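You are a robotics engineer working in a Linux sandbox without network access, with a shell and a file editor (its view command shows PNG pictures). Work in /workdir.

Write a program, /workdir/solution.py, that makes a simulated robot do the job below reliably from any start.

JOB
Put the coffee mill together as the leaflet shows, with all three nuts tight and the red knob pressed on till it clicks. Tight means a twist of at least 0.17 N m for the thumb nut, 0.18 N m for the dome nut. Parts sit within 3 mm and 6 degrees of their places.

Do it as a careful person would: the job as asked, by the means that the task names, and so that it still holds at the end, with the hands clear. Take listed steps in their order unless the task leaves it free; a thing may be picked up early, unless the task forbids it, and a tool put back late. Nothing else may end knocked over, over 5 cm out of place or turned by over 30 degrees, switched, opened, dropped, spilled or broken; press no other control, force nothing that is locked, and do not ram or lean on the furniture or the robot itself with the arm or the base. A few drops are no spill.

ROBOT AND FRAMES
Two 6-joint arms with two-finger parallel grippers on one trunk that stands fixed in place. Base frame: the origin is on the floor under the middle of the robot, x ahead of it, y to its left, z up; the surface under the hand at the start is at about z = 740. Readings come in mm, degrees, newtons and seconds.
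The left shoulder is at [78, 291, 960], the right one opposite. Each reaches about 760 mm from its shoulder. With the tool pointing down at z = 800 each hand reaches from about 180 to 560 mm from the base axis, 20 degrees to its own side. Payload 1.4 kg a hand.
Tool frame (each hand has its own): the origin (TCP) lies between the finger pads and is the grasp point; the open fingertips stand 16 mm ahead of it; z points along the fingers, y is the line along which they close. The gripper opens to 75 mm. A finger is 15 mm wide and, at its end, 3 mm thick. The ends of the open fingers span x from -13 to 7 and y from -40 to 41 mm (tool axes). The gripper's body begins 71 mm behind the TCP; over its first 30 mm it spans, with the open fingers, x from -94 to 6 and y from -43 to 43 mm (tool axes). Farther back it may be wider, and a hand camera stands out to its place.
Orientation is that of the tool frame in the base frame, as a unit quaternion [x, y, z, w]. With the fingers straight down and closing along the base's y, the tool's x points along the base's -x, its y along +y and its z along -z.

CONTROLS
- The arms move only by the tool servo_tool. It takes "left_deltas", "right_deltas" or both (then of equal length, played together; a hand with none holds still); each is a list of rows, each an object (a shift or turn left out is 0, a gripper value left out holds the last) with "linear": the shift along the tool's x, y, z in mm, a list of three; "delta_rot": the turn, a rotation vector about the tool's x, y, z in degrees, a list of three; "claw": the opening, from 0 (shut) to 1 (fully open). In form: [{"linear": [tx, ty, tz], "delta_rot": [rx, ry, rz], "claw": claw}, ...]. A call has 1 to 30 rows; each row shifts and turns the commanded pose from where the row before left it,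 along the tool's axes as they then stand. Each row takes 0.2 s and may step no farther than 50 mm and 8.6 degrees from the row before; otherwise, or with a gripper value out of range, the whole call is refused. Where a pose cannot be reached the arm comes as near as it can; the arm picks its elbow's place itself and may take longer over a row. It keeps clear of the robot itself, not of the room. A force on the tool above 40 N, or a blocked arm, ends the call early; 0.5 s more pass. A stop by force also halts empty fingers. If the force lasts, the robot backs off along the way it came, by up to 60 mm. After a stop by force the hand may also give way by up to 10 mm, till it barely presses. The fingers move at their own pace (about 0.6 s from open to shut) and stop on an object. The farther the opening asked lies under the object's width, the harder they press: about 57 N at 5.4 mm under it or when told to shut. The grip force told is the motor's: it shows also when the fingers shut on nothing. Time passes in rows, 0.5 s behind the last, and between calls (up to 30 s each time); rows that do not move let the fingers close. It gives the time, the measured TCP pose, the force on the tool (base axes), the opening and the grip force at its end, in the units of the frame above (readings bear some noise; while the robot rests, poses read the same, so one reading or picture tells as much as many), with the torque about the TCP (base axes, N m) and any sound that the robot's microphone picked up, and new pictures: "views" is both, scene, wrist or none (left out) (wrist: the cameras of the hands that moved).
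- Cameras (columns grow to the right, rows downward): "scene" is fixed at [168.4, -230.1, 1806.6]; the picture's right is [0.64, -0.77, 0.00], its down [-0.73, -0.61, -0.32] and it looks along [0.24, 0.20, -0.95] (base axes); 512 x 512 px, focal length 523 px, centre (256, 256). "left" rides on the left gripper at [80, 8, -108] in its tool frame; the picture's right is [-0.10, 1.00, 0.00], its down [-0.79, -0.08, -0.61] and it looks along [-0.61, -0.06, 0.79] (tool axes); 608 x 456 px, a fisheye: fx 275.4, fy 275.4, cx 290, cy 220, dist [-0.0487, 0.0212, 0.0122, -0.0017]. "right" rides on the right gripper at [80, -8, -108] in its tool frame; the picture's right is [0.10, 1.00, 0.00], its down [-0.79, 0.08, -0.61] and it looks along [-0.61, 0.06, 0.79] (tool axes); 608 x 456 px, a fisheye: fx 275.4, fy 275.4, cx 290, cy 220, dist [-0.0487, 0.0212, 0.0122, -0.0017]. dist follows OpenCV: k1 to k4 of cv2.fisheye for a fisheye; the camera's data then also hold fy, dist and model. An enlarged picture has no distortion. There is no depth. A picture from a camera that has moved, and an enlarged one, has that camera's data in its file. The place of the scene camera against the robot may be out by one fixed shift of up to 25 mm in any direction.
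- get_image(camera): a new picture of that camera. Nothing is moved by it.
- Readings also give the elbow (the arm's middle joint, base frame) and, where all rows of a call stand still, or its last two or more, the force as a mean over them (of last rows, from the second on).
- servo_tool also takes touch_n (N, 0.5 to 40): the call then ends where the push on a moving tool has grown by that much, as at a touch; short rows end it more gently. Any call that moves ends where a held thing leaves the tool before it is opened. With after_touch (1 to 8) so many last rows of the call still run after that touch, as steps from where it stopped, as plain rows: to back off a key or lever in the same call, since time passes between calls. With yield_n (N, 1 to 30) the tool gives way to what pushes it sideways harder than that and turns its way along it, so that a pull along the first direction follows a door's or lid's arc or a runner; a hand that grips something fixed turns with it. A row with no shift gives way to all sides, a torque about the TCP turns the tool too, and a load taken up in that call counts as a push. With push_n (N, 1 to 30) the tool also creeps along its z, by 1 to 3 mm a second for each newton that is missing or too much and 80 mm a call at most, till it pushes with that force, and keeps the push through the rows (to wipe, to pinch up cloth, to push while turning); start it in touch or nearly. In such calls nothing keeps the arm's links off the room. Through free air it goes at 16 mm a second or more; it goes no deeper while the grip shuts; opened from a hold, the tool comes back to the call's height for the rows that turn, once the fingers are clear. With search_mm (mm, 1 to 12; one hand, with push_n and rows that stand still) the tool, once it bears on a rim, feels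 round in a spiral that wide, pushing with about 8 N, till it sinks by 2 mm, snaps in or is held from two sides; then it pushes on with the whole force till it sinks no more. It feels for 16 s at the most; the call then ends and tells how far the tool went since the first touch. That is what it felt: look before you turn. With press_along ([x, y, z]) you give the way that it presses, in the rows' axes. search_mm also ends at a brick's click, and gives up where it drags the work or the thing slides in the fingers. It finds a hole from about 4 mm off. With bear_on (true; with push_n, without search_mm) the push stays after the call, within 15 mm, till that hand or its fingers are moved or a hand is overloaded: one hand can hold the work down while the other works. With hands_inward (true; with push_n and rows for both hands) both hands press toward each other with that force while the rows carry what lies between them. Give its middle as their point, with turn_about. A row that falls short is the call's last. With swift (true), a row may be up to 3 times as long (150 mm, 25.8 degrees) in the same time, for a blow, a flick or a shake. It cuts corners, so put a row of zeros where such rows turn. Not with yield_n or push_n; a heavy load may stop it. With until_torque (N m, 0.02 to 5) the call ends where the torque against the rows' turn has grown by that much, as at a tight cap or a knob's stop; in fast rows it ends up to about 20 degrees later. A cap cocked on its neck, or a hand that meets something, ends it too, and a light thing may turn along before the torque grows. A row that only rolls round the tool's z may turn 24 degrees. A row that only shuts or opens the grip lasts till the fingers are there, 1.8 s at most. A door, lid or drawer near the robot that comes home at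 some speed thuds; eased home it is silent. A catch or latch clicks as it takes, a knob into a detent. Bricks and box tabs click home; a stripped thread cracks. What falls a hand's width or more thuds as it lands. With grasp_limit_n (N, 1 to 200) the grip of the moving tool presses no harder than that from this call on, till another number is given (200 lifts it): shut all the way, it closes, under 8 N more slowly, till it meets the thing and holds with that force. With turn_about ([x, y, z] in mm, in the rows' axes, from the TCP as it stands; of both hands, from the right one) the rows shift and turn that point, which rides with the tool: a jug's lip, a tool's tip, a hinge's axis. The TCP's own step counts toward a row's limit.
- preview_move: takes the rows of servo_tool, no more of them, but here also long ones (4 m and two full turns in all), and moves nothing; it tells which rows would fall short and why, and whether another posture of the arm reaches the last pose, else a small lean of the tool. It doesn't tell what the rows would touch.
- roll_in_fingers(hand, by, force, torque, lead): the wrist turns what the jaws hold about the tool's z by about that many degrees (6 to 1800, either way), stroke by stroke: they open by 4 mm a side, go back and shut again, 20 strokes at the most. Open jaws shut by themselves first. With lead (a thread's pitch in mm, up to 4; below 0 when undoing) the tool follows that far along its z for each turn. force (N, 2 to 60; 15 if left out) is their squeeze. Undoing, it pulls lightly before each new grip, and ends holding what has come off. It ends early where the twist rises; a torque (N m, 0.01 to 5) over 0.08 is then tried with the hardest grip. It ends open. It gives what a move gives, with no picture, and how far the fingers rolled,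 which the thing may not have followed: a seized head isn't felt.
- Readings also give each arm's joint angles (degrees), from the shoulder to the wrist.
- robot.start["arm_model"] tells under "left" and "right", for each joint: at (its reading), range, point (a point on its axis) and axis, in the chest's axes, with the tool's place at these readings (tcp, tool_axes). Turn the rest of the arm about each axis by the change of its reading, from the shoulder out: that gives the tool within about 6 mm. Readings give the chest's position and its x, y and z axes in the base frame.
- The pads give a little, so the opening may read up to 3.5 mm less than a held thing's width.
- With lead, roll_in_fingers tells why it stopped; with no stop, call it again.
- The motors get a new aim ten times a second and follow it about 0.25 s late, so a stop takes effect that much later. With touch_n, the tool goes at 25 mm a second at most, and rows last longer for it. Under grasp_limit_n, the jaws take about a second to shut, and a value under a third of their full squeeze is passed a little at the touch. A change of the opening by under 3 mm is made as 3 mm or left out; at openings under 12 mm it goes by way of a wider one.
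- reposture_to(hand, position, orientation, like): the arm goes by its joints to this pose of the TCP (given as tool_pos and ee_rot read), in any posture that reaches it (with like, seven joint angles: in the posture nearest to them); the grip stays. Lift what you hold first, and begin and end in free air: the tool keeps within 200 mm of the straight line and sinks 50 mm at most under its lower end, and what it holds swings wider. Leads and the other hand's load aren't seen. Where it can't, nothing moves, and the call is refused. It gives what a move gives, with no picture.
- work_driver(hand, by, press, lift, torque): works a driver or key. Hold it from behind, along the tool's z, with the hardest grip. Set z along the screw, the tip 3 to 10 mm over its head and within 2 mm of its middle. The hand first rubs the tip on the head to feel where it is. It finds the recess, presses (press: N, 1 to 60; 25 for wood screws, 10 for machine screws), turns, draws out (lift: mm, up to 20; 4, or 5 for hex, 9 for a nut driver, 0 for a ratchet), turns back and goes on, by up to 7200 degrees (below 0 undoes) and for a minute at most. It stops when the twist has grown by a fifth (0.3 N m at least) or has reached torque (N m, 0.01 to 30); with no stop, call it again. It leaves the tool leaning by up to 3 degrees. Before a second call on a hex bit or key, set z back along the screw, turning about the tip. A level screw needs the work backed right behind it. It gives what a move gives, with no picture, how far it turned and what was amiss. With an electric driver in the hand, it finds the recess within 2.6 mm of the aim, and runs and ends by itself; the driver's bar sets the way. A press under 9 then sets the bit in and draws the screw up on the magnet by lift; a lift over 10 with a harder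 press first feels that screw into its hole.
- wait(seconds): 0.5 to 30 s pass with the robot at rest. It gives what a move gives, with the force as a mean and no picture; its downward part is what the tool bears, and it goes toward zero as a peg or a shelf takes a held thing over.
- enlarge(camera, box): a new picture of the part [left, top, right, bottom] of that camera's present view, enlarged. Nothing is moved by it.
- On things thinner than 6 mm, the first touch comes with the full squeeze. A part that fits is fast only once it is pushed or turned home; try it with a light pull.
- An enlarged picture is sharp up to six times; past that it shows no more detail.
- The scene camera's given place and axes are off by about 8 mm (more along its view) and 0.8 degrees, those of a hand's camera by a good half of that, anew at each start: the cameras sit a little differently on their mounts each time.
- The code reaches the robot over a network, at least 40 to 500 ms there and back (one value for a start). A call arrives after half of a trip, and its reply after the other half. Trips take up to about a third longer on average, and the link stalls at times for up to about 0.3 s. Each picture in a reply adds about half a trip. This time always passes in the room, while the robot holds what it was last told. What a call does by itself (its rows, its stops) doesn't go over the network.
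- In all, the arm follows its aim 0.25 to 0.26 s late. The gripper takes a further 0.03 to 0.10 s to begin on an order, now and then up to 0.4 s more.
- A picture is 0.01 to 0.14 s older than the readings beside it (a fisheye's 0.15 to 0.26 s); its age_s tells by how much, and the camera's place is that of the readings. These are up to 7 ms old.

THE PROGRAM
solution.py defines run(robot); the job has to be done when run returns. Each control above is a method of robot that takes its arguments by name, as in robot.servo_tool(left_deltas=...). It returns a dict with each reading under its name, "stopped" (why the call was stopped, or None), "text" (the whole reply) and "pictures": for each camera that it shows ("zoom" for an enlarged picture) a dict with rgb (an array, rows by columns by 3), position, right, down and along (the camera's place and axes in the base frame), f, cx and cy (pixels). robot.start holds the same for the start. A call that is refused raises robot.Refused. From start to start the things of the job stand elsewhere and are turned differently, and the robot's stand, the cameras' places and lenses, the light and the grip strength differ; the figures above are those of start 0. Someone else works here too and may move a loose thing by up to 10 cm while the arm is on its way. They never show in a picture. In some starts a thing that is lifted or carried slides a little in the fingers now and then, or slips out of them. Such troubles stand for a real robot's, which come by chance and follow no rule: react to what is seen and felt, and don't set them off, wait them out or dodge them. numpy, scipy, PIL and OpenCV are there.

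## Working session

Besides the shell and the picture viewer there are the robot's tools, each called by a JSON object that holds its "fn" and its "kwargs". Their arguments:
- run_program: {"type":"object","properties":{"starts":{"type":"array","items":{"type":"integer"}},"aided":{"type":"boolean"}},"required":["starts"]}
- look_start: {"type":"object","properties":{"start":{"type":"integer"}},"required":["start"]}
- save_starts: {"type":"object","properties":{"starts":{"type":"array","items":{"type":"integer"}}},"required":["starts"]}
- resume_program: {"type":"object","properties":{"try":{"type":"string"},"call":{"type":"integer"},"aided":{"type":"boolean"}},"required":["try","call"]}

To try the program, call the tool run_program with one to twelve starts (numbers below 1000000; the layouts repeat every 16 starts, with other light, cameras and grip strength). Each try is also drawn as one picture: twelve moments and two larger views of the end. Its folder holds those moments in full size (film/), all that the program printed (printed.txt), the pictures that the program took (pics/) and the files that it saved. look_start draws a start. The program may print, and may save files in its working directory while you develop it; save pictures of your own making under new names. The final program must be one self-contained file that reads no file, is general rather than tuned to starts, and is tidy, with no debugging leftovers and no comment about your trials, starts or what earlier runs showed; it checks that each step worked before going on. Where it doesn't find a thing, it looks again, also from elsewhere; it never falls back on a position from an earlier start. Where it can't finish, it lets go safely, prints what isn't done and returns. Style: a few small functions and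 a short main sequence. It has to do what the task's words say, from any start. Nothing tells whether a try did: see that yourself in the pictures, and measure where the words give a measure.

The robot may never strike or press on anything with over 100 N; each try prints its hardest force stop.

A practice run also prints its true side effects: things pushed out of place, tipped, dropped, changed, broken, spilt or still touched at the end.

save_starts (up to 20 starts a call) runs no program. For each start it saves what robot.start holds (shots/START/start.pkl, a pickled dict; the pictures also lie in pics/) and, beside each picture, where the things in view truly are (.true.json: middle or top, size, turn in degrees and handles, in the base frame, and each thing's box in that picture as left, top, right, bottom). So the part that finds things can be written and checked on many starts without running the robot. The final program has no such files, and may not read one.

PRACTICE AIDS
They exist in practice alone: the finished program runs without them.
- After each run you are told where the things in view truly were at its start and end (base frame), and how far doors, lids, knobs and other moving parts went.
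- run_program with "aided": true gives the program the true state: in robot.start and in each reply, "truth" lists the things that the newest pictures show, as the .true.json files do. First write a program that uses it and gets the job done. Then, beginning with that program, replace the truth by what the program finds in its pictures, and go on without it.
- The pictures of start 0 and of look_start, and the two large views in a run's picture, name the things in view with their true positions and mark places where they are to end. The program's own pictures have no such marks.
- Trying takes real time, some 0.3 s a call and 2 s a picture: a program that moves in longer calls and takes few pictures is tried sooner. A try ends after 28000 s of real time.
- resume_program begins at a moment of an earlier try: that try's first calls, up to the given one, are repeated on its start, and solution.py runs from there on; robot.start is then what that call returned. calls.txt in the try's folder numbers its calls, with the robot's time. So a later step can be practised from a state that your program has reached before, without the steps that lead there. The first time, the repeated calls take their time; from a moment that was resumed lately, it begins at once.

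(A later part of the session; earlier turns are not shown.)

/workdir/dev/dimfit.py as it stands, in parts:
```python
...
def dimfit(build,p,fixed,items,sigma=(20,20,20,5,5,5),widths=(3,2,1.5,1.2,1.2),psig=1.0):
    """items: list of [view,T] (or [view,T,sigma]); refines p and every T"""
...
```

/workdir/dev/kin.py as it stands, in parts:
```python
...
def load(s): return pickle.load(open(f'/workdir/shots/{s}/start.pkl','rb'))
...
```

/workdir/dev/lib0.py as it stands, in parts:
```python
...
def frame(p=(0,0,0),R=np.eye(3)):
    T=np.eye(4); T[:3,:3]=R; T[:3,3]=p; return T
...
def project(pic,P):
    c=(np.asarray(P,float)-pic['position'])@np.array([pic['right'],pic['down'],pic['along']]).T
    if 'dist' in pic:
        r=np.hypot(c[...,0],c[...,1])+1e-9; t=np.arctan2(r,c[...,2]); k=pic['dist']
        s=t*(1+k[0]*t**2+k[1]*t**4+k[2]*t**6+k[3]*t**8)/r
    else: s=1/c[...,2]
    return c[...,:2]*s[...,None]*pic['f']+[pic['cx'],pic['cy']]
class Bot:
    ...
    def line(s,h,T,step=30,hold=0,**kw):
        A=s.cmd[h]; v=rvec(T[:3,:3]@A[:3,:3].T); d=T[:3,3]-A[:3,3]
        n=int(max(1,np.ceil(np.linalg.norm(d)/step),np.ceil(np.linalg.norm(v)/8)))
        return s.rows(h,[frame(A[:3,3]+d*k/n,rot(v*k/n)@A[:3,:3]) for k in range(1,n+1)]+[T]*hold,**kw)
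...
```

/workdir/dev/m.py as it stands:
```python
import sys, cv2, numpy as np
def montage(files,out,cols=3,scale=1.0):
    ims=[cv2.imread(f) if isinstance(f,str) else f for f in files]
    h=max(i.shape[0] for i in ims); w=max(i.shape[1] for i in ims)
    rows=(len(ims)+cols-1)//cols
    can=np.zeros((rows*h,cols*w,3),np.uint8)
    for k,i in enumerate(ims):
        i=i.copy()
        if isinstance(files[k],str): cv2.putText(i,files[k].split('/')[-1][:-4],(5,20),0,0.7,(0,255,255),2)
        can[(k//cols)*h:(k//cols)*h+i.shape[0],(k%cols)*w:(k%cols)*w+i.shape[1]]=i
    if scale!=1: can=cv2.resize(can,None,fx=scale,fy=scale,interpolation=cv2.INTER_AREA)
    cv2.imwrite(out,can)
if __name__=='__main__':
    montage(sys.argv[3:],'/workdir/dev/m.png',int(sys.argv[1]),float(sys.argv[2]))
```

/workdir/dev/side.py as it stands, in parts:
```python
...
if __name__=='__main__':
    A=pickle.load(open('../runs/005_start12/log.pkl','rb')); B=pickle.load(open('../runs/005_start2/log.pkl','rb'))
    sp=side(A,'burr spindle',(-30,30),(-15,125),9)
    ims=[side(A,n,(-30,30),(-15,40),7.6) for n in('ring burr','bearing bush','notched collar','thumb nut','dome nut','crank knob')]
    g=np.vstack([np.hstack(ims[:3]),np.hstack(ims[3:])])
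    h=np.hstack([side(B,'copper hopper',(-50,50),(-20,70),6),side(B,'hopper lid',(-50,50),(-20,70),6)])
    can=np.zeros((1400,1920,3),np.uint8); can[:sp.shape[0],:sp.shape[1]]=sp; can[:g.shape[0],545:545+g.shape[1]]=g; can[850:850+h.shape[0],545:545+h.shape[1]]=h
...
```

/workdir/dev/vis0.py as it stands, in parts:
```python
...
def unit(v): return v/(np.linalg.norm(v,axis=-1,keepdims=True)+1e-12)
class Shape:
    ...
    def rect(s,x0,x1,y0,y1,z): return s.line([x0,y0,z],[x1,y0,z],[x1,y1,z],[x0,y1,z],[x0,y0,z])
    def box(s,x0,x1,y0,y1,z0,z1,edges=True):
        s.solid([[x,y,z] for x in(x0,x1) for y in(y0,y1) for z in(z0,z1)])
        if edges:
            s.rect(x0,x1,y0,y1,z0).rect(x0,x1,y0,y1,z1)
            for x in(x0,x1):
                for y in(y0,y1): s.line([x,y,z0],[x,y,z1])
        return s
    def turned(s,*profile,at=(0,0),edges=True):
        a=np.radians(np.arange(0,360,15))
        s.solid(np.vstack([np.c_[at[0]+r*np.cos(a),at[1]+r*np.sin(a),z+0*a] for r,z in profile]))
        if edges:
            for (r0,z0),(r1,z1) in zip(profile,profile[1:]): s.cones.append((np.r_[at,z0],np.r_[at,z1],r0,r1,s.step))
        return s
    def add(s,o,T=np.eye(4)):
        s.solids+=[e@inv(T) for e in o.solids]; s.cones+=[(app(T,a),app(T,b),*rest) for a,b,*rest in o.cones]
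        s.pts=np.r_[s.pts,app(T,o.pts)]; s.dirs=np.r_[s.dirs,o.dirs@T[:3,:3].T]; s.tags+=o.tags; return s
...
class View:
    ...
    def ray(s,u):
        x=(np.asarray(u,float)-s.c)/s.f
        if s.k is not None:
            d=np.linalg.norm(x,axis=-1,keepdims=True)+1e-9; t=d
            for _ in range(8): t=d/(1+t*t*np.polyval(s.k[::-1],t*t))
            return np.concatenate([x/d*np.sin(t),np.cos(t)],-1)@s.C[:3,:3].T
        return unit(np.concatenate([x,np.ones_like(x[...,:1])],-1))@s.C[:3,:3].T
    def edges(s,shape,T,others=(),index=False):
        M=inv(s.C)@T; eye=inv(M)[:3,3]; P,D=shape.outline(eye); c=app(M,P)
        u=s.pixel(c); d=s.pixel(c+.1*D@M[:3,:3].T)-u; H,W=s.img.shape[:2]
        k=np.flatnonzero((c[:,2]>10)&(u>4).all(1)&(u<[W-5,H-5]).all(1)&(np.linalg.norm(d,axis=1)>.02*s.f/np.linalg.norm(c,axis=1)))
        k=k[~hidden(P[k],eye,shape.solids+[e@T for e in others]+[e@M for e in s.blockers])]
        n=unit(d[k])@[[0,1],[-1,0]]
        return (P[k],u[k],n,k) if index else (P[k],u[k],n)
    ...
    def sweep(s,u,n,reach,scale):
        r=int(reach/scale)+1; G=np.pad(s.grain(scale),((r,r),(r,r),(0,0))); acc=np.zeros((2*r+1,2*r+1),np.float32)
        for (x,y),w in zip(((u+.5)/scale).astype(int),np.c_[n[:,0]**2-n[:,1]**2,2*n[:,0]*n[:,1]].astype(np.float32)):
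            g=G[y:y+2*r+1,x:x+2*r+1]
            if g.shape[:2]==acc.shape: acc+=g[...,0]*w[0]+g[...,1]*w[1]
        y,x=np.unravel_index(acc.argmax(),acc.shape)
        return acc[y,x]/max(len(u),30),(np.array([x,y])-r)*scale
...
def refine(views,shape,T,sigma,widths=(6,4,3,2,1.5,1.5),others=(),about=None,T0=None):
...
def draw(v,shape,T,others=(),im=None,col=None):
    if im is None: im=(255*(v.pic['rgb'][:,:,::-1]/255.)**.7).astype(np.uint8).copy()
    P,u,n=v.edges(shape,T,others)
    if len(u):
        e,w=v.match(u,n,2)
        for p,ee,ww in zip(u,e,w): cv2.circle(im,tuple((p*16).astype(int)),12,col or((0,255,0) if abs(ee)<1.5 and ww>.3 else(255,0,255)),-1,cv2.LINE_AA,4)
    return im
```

```bash
cd /workdir/dev
cat > parts0.py <<'EOF'
from dimfit import *
from m import montage
def ring(p):
    s=Shape(1).turned((p['r'],.5),(p['r'],p['h']-.5)).ring(p['r'],p['hb']).ring(p['rt'],p['h']).ring(p['ri'],p['h'])
    for g in(1,-1): s.box(g*20,g*p['lx'],-p['lw'],p['lw'],p['l0'],p['lh'])
    return s
def bush(p): return Shape(1).turned((p['r0'],0),(p['r0'],p['z1'])).turned((p['r'],p['z1']),(p['r'],p['h'])).ring(p['r0'],p['zb']).ring(p['r'],p['z1']).ring(p['r'],p['h']).ring(p['ri'],p['h'])
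def collar(p): return Shape(1).turned((p['r'],1),(p['r'],8)).ring(p['rt'],p['h']).ring(p['ri'],p['h']).ring(p['r'],p['zb'])
def thumb(p): return Shape(1).turned((p['r'],p['z1']),(p['r'],13)).ring(p['rt'],p['h']).ring(p['ri'],p['h']).ring(p['r'],p['z1']).turned((p['r0'],0),(p['r0'],p['z1'])).ring(p['r0'],p['zb'])
def lid(p): return Shape(1.5).turned((p['r'],0),(p['r'],p['z1']),(p['rb'],p['z2']),edges=False).ring(p['r'],p['zb']).ring(p['r'],p['z1']).turned((p['rb'],p['z2']),(p['rb'],p['h']-.5)).ring(p['rb'],p['h']-.5).ring(p['rb'],p['z2']).ring(p['ri'],p['h'])
def hopper(p):
    s=Shape(2).turned((p['r0'],0),(p['r0'],p['z1'])).turned((p['r0'],p['z1']),(p['r'],p['z2']),(p['r'],42)).ring(p['r0'],p['zb']).ring(p['r'],p['h']).ring(p['ri'],p['h']).ring(p['b'],p['bz']).ring(p['bi'],p['bz'])
    for g in(1,-1):
        s.box(g*23,g*60,-p['w'],p['w'],0,p['t'],False).turned((p['er'],0),(p['er'],p['t']),at=(g*p['e'],0),edges=False).ring(p['eh'],p['t'],(g*p['e'],0))
        for z in(p['zb'],p['t']):
            s.ring(p['er'],z,(g*p['e'],0),(90-90*g-125,90-90*g+125))
            for k in(1,-1): s.line([g*24,k*p['w'],z],[g*58,k*p['w'],z])
    return s
def crank(p):
    s=Shape(1.5).turned((p['r'],0),(p['r'],p['h'])).ring(p['r'],p['zb']).ring(p['r'],p['h']).rect(-p['q'],p['q'],-p['q'],p['q'],p['h'])
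    a=(p['L'],0); s.turned((p['r2'],0),(p['r2'],p['h2']),at=a).ring(p['r2'],p['zb'],a).ring(p['r2'],p['h2'],a).turned((p['pr'],p['h2']),(p['pr'],24),at=a).ring(p['pt'],p['ph'],a)
    s.box(8,74,-p['w'],p['w'],0,p['ah'],False)
    for z in(p['zb'],p['ah']):
        for k in(1,-1): s.line([10,k*p['w'],z],[72,k*p['w'],z])
    return s
def knob(p):
    s=Shape(1).turned((p['r0'],0),(p['r1'],p['z1'])).ring(p['r0'],p['zb']).ring(p['r1'],p['z1']).ring(p['ri'],0)
    return s.turned((p['r1'],p['z1']),(p['r2'],p['z2']),(p['r3'],p['z3']),(p['r4'],p['z4']),(p['r5'],p['z5'])).ring(p['r3'],p['z3'])
def spindle(p):
    s=Shape(1.5).turned((p['r0'],p['z0']),(p['r1'],p['z1']),(p['r2'],p['z2'])).ring(p['r0'],p['z0']).ring(p['r2'],p['z2']).turned((p['r'],p['z2']),(p['r'],p['z3'])).ring(p['r'],p['z3'])
    return s.box(-p['q'],p['q'],-p['q'],p['q'],p['z3'],p['z4']).turned((p['rt'],p['z4']),(p['rt'],111.5),(2,p['h'])).ring(2,p['h'])
def drawer(p):
    s=Shape(3).box(-p['fw'],p['fw'],-p['ft'],0,0,p['fh']).box(-p['w'],p['w'],0,p['L']-3,0,p['h'],False)
    for z in(p['zb'],p['h']): s.line([-p['w'],0,z],[-p['w'],p['L']-6,z]).line([p['w'],0,z],[p['w'],p['L']-6,z]).line([-38,p['L'],z],[38,p['L'],z])
    s.line([-p['wi'],0,p['h']],[-p['wi'],p['Li'],p['h']],[p['wi'],p['Li'],p['h']],[p['wi'],0,p['h']])
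    k=Shape(1.5).turned((p['k0'],0),(p['k0'],p['k1'])).turned((p['kr'],p['k2']),(p['kr'],p['k3']-1)).ring(p['kr'],p['k2']).ring(p['kr']-1,p['k3'])
    return s.add(k,frame([0,-p['ft'],p['kz']],rx(90)))
D={'ring burr':(ring,dict(r=20.5,h=22,hb=.3,rt=20.3,ri=17.5,lx=26,lw=4.5,l0=0,lh=9),['h','r'],(0,0,0)),
'bearing bush':(bush,dict(r0=7.2,z1=8,r=10,h=27,zb=0,ri=5.3),['h','r'],(0,0,0)),
'notched collar':(collar,dict(r=16.4,rt=15.5,h=9,ri=5.4,zb=.7),['h','r'],(0,0,0)),
'thumb nut':(thumb,dict(r=12,z1=4,rt=11.2,h=14,ri=2.7,r0=7,zb=0),['h','r'],(0,0,0)),
'hopper lid':(lid,dict(r=33,z1=1.5,rb=14.5,z2=6,zb=0,h=14,ri=10.7),['h','r'],(0,0,0)),
'copper hopper':(hopper,dict(r0=24,z1=17,r=32,z2=36,zb=0,h=46,ri=29.5,b=10.5,bz=43,bi=7.5,w=9,t=3,er=12,e=67,eh=3.5),['h','e'],(0,0,0)),
'mill crank':(crank,dict(r=10.5,h=11,zb=0,q=3.7,L=82,r2=10,h2=8,pr=3,pt=2,ph=26,w=6,ah=7),['L','zb'],(-41,0,0)),
'crank knob':(knob,dict(r0=10,r1=10,z1=18,zb=0,ri=3,r2=13,z2=22,r3=14,z3=28,r4=11,z4=33,r5=5,z5=36),['zb','r3'],(0,0,0)),
'burr spindle':(spindle,dict(r0=15.3,z0=10,r1=14.5,z1=14,r2=7.5,z2=33.5,r=5,z3=93,q=3.5,z4=104,rt=3,h=113),['h','r'],(0,0,0)),
'grounds drawer':(drawer,dict(fw=48,ft=7,fh=46,w=43,L=105,h=41,zb=0,wi=38,Li=100,k0=5,k1=8,kr=9.5,k2=10,k3=20,kz=23),['fw','fh'],(0,-39,0))}
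def lock(v,S,T,sig,reach,rolls=(0,),depths=(0,)):
    best=(-9,); c=app(T,S.pts.mean(0)); ax=unit(c-v.C[:3,3]); dist=np.linalg.norm(c-v.C[:3,3])
    for roll in rolls:
      for dz in depths:
        M=frame(c+ax*dz)@frame(R=rot(ax*roll))@frame(-c)@T
        P,u,n=v.edges(S,M)
        if len(P)<10: continue
        sc,d=v.sweep(u,n,v.f*reach/dist,3)
        if sc>best[0]: best=(sc,frame((v.ray(v.project(c)+d)-ax)*dist)@M)
    if len(best)<2: return T,0
    return refine([v],S,best[1],sig,(8,6,4,3,2,2),about=S.pts.mean(0))[:2]
if __name__=='__main__':
  ims=[]
  for name,(build,p,fixed,off) in D.items():
    S=build(p); items=[]
    for run in('004_start0','005_start12','005_start2','005_start9'):
        L=pickle.load(open(f'../runs/{run}/log.pkl','rb'))
        for sh in L['shots']:
            if not sh['tag'].startswith(name): continue
            t=sh.get('t') or [t for t in L['start']['truth'] if t['name']==name][0]
            T=frame([*t['centre'][:2],740],rz(t['yaw']))@frame(off); v=View(sh['pic']); sig=(10,10,10,2,2,2) if sh['hand']!='scene' else (8,8,8,.6,.6,.6)
            if name=='crank knob':
                T,q=max((lock(v,S,frame(t['centre'],rz(a)@ry(78))@frame([0,0,-18]),(10,10,10,3,3,3),30,depths=(-10,0,10) if sh['hand']!='scene' else(0,)) for a in range(0,360,15)),key=lambda a:a[1])
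            else: T,q=lock(v,S,T,sig,30,(-3,0,3),(-10,-5,0,5,10) if sh['hand']!='scene' else(0,))
            if q>.4: items.append([v,T,np.array(sig)*.3])
    print(name,len(items),end=': '); p=dimfit(build,p,fixed,items,widths=(5,4,3,3,2,2,1.5,1.5),psig=.7)
    for v,T,_ in (items[0],items[1 if name in('burr spindle',) else -1]):
        im=draw(v,build(p),T); u=v.edges(build(p),T)[1]; c=(u.min(0)+u.max(0))/2; w=(u.max(0)-u.min(0)).max()*1.15
        ims.append(cv2.resize(cv2.getRectSubPix(im,(int(w),int(w)),tuple(c)),(380,380),interpolation=cv2.INTER_AREA))
  montage(ims,'m.png',5,1)
EOF
python3 parts0.py
```

```text
ring burr 5: hb=0.66±0.09 rt=20.54±0.04 ri=17.20±0.04 lx=25.39±0.06 lw=4.08±0.05 l0=-0.29±0.13 lh=9.05±0.09 | res 0.62
bearing bush 5: r0=6.99±0.09 z1=8.66±0.10 zb=0.75±0.14 ri=5.03±0.04 | res 0.59
notched collar 4: rt=15.63±0.05 ri=5.31±0.00 zb=0.52±0.11 | res 0.73
thumb nut 8: z1=4.22±0.07 rt=11.51±0.03 ri=2.78±0.04 r0=6.92±0.16 zb=0.17±0.12 | res 0.42
hopper lid 4: z1=2.06±0.07 rb=14.58±0.04 z2=5.22±0.10 zb=0.42±0.08 ri=10.75±0.05 | res 0.55
copper hopper 6: r0=24.84±0.08 z1=16.39±0.38 r=32.64±0.06 z2=34.73±0.42 zb=0.66±0.11 ri=30.05±0.06 b=10.87±0.09 bz=42.02±0.10 bi=7.98±0.11 w=8.92±0.05 t=2.99±0.10 er=11.82±0.08 eh=3.30±0.00 | res 0.41
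mill crank 7: r=10.78±0.04 h=10.68±0.14 q=3.64±0.08 r2=9.85±0.04 h2=7.96±0.13 pr=2.98±0.05 pt=2.00±0.00 ph=25.51±0.20 w=5.82±0.03 ah=6.82±0.14 | res 0.40
crank knob 8: r0=9.92±0.04 r1=9.96±0.04 z1=17.92±0.06 ri=3.06±0.16 r2=13.30±0.10 z2=22.09±0.21 z3=27.96±0.09 r4=11.01±0.29 z4=32.92±0.38 r5=4.93±0.64 z5=35.86±0.37 | res 0.44
burr spindle 5: r0=15.32±0.11 z0=10.27±0.31 r1=15.20±0.22 z1=14.26±0.54 r2=7.32±0.08 z2=33.06±0.26 z3=92.70±0.18 q=3.29±0.05 z4=103.68±0.18 rt=2.98±0.09 | res 0.37
grounds drawer 7: ft=7.59±0.08 w=43.08±0.08 L=105.41±0.19 h=40.09±0.18 zb=-0.69±0.20 wi=38.07±0.07 Li=100.33±0.19 k0=5.04±0.13 k1=8.00±0.70 kr=8.99±0.09 k2=10.15±0.11 k3=19.26±0.10 kz=25.09±0.27 | res 0.27
```

View /workdir/dev/m.png

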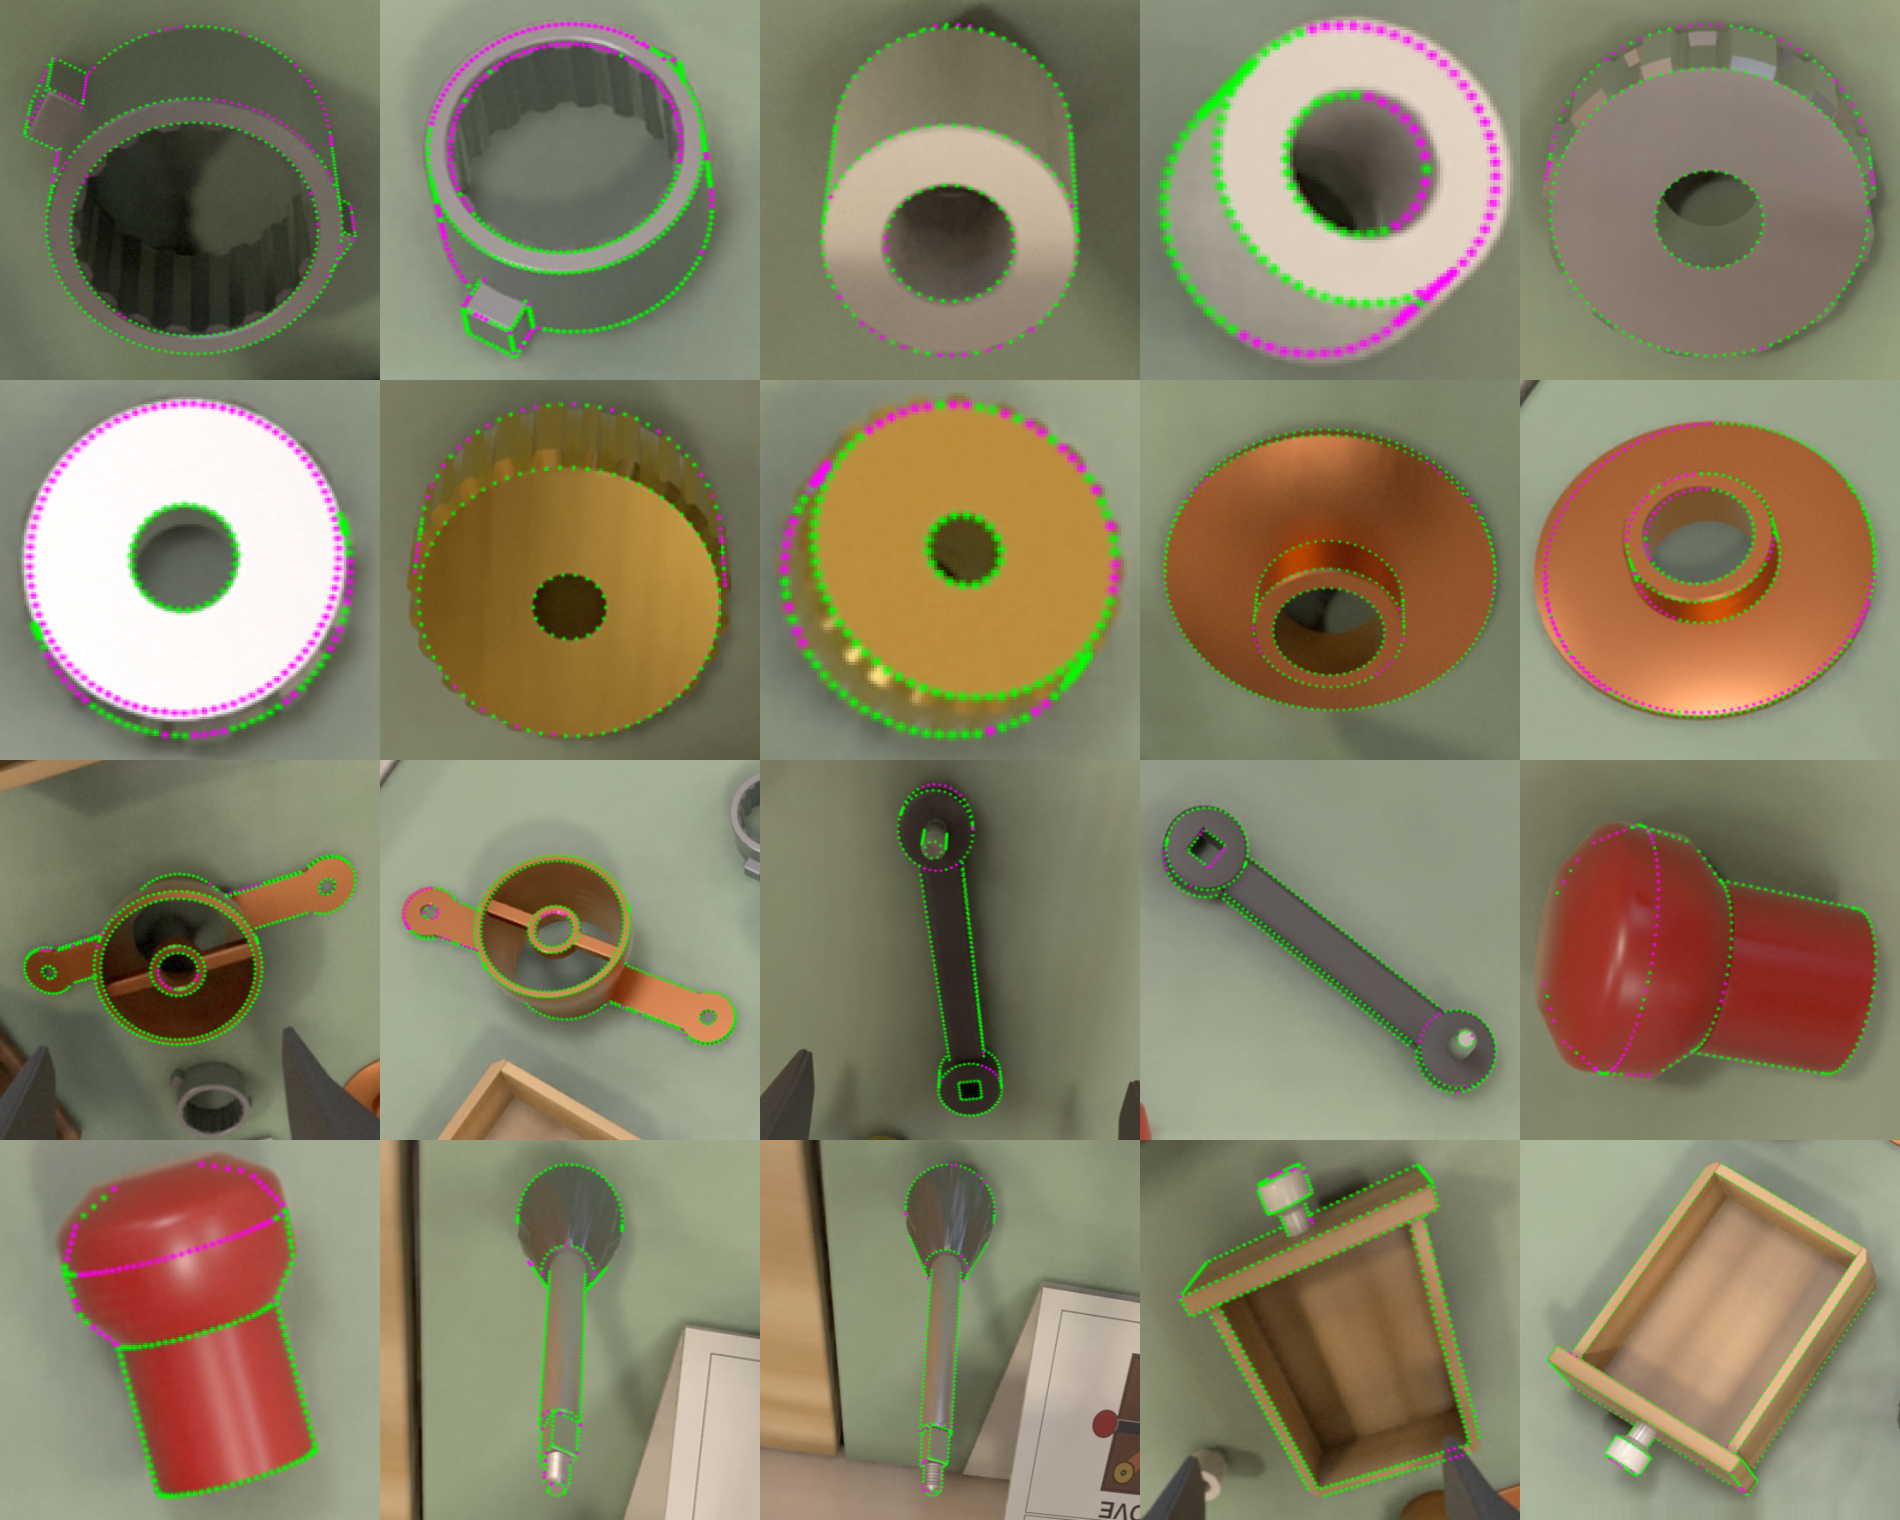

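```bash
cd /workdir; ls; ls dev; wc -l dev/*.py; cat solution.py
```

```text
dev
pics
runs
shots
solution.py
start0
__pycache__
armerr.py
casefit.py
casefits.pkl
casefits2.pkl
dimfit.py
kin.py
leaf.png
leaf.py
lib0.py
m.png
m.py
mosaic.png
parts.png
parts0.py
sh.py
sheet.py
sheet0.png
sheet1.png
side.py
t.py
t2.py
vis0.py
   37 dev/armerr.py
   34 dev/casefit.py
   23 dev/dimfit.py
   19 dev/kin.py
   17 dev/leaf.py
   97 dev/lib0.py
   14 dev/m.py
   77 dev/parts0.py
   12 dev/sh.py
   24 dev/sheet.py
   27 dev/side.py
   33 dev/t.py
   27 dev/t2.py
  123 dev/vis0.py
  564 total
import sys; sys.path.insert(0,'/workdir/dev')
from lib0 import *
def run(robot):
    b=Bot(robot); sc=robot.start['pictures']['scene']
    if sc['position'][2]<1105:
        b.swing('right',fk('right',[-40,-20,100,80,0,0]))
        p=np.array([330,250,950.]); d=p-sc['position']; az=np.degrees(np.arctan2(d[1],d[0])); el=np.degrees(np.arctan2(-d[2],np.hypot(*d[:2])))
        A=frame(p,rz(az)@ry(el))
        for yaw,claw in ((90,0),(0,1),(0,0)):
            T=A@frame(R=rz(yaw)@DOWN); print(ik('left',T))
            b.swing('left',T,claw=claw,hold=5); b.zoom('scene',app(T,[-20,0,-60]),130,'big'); b.zoom('scene',app(T,[0,0,-10]),50,'tip')
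        b.swing('left',pose(robot.start,'left'))
    for h in SIDE:
        for claw in (1,.5,0):
            b.rows(h,[b.cmd[h]]*5,claw=claw)
            b.zoom(h,app(pose(b.r,h),[0,0,-5]),58 if claw else 30,'own')
    b.save()
```

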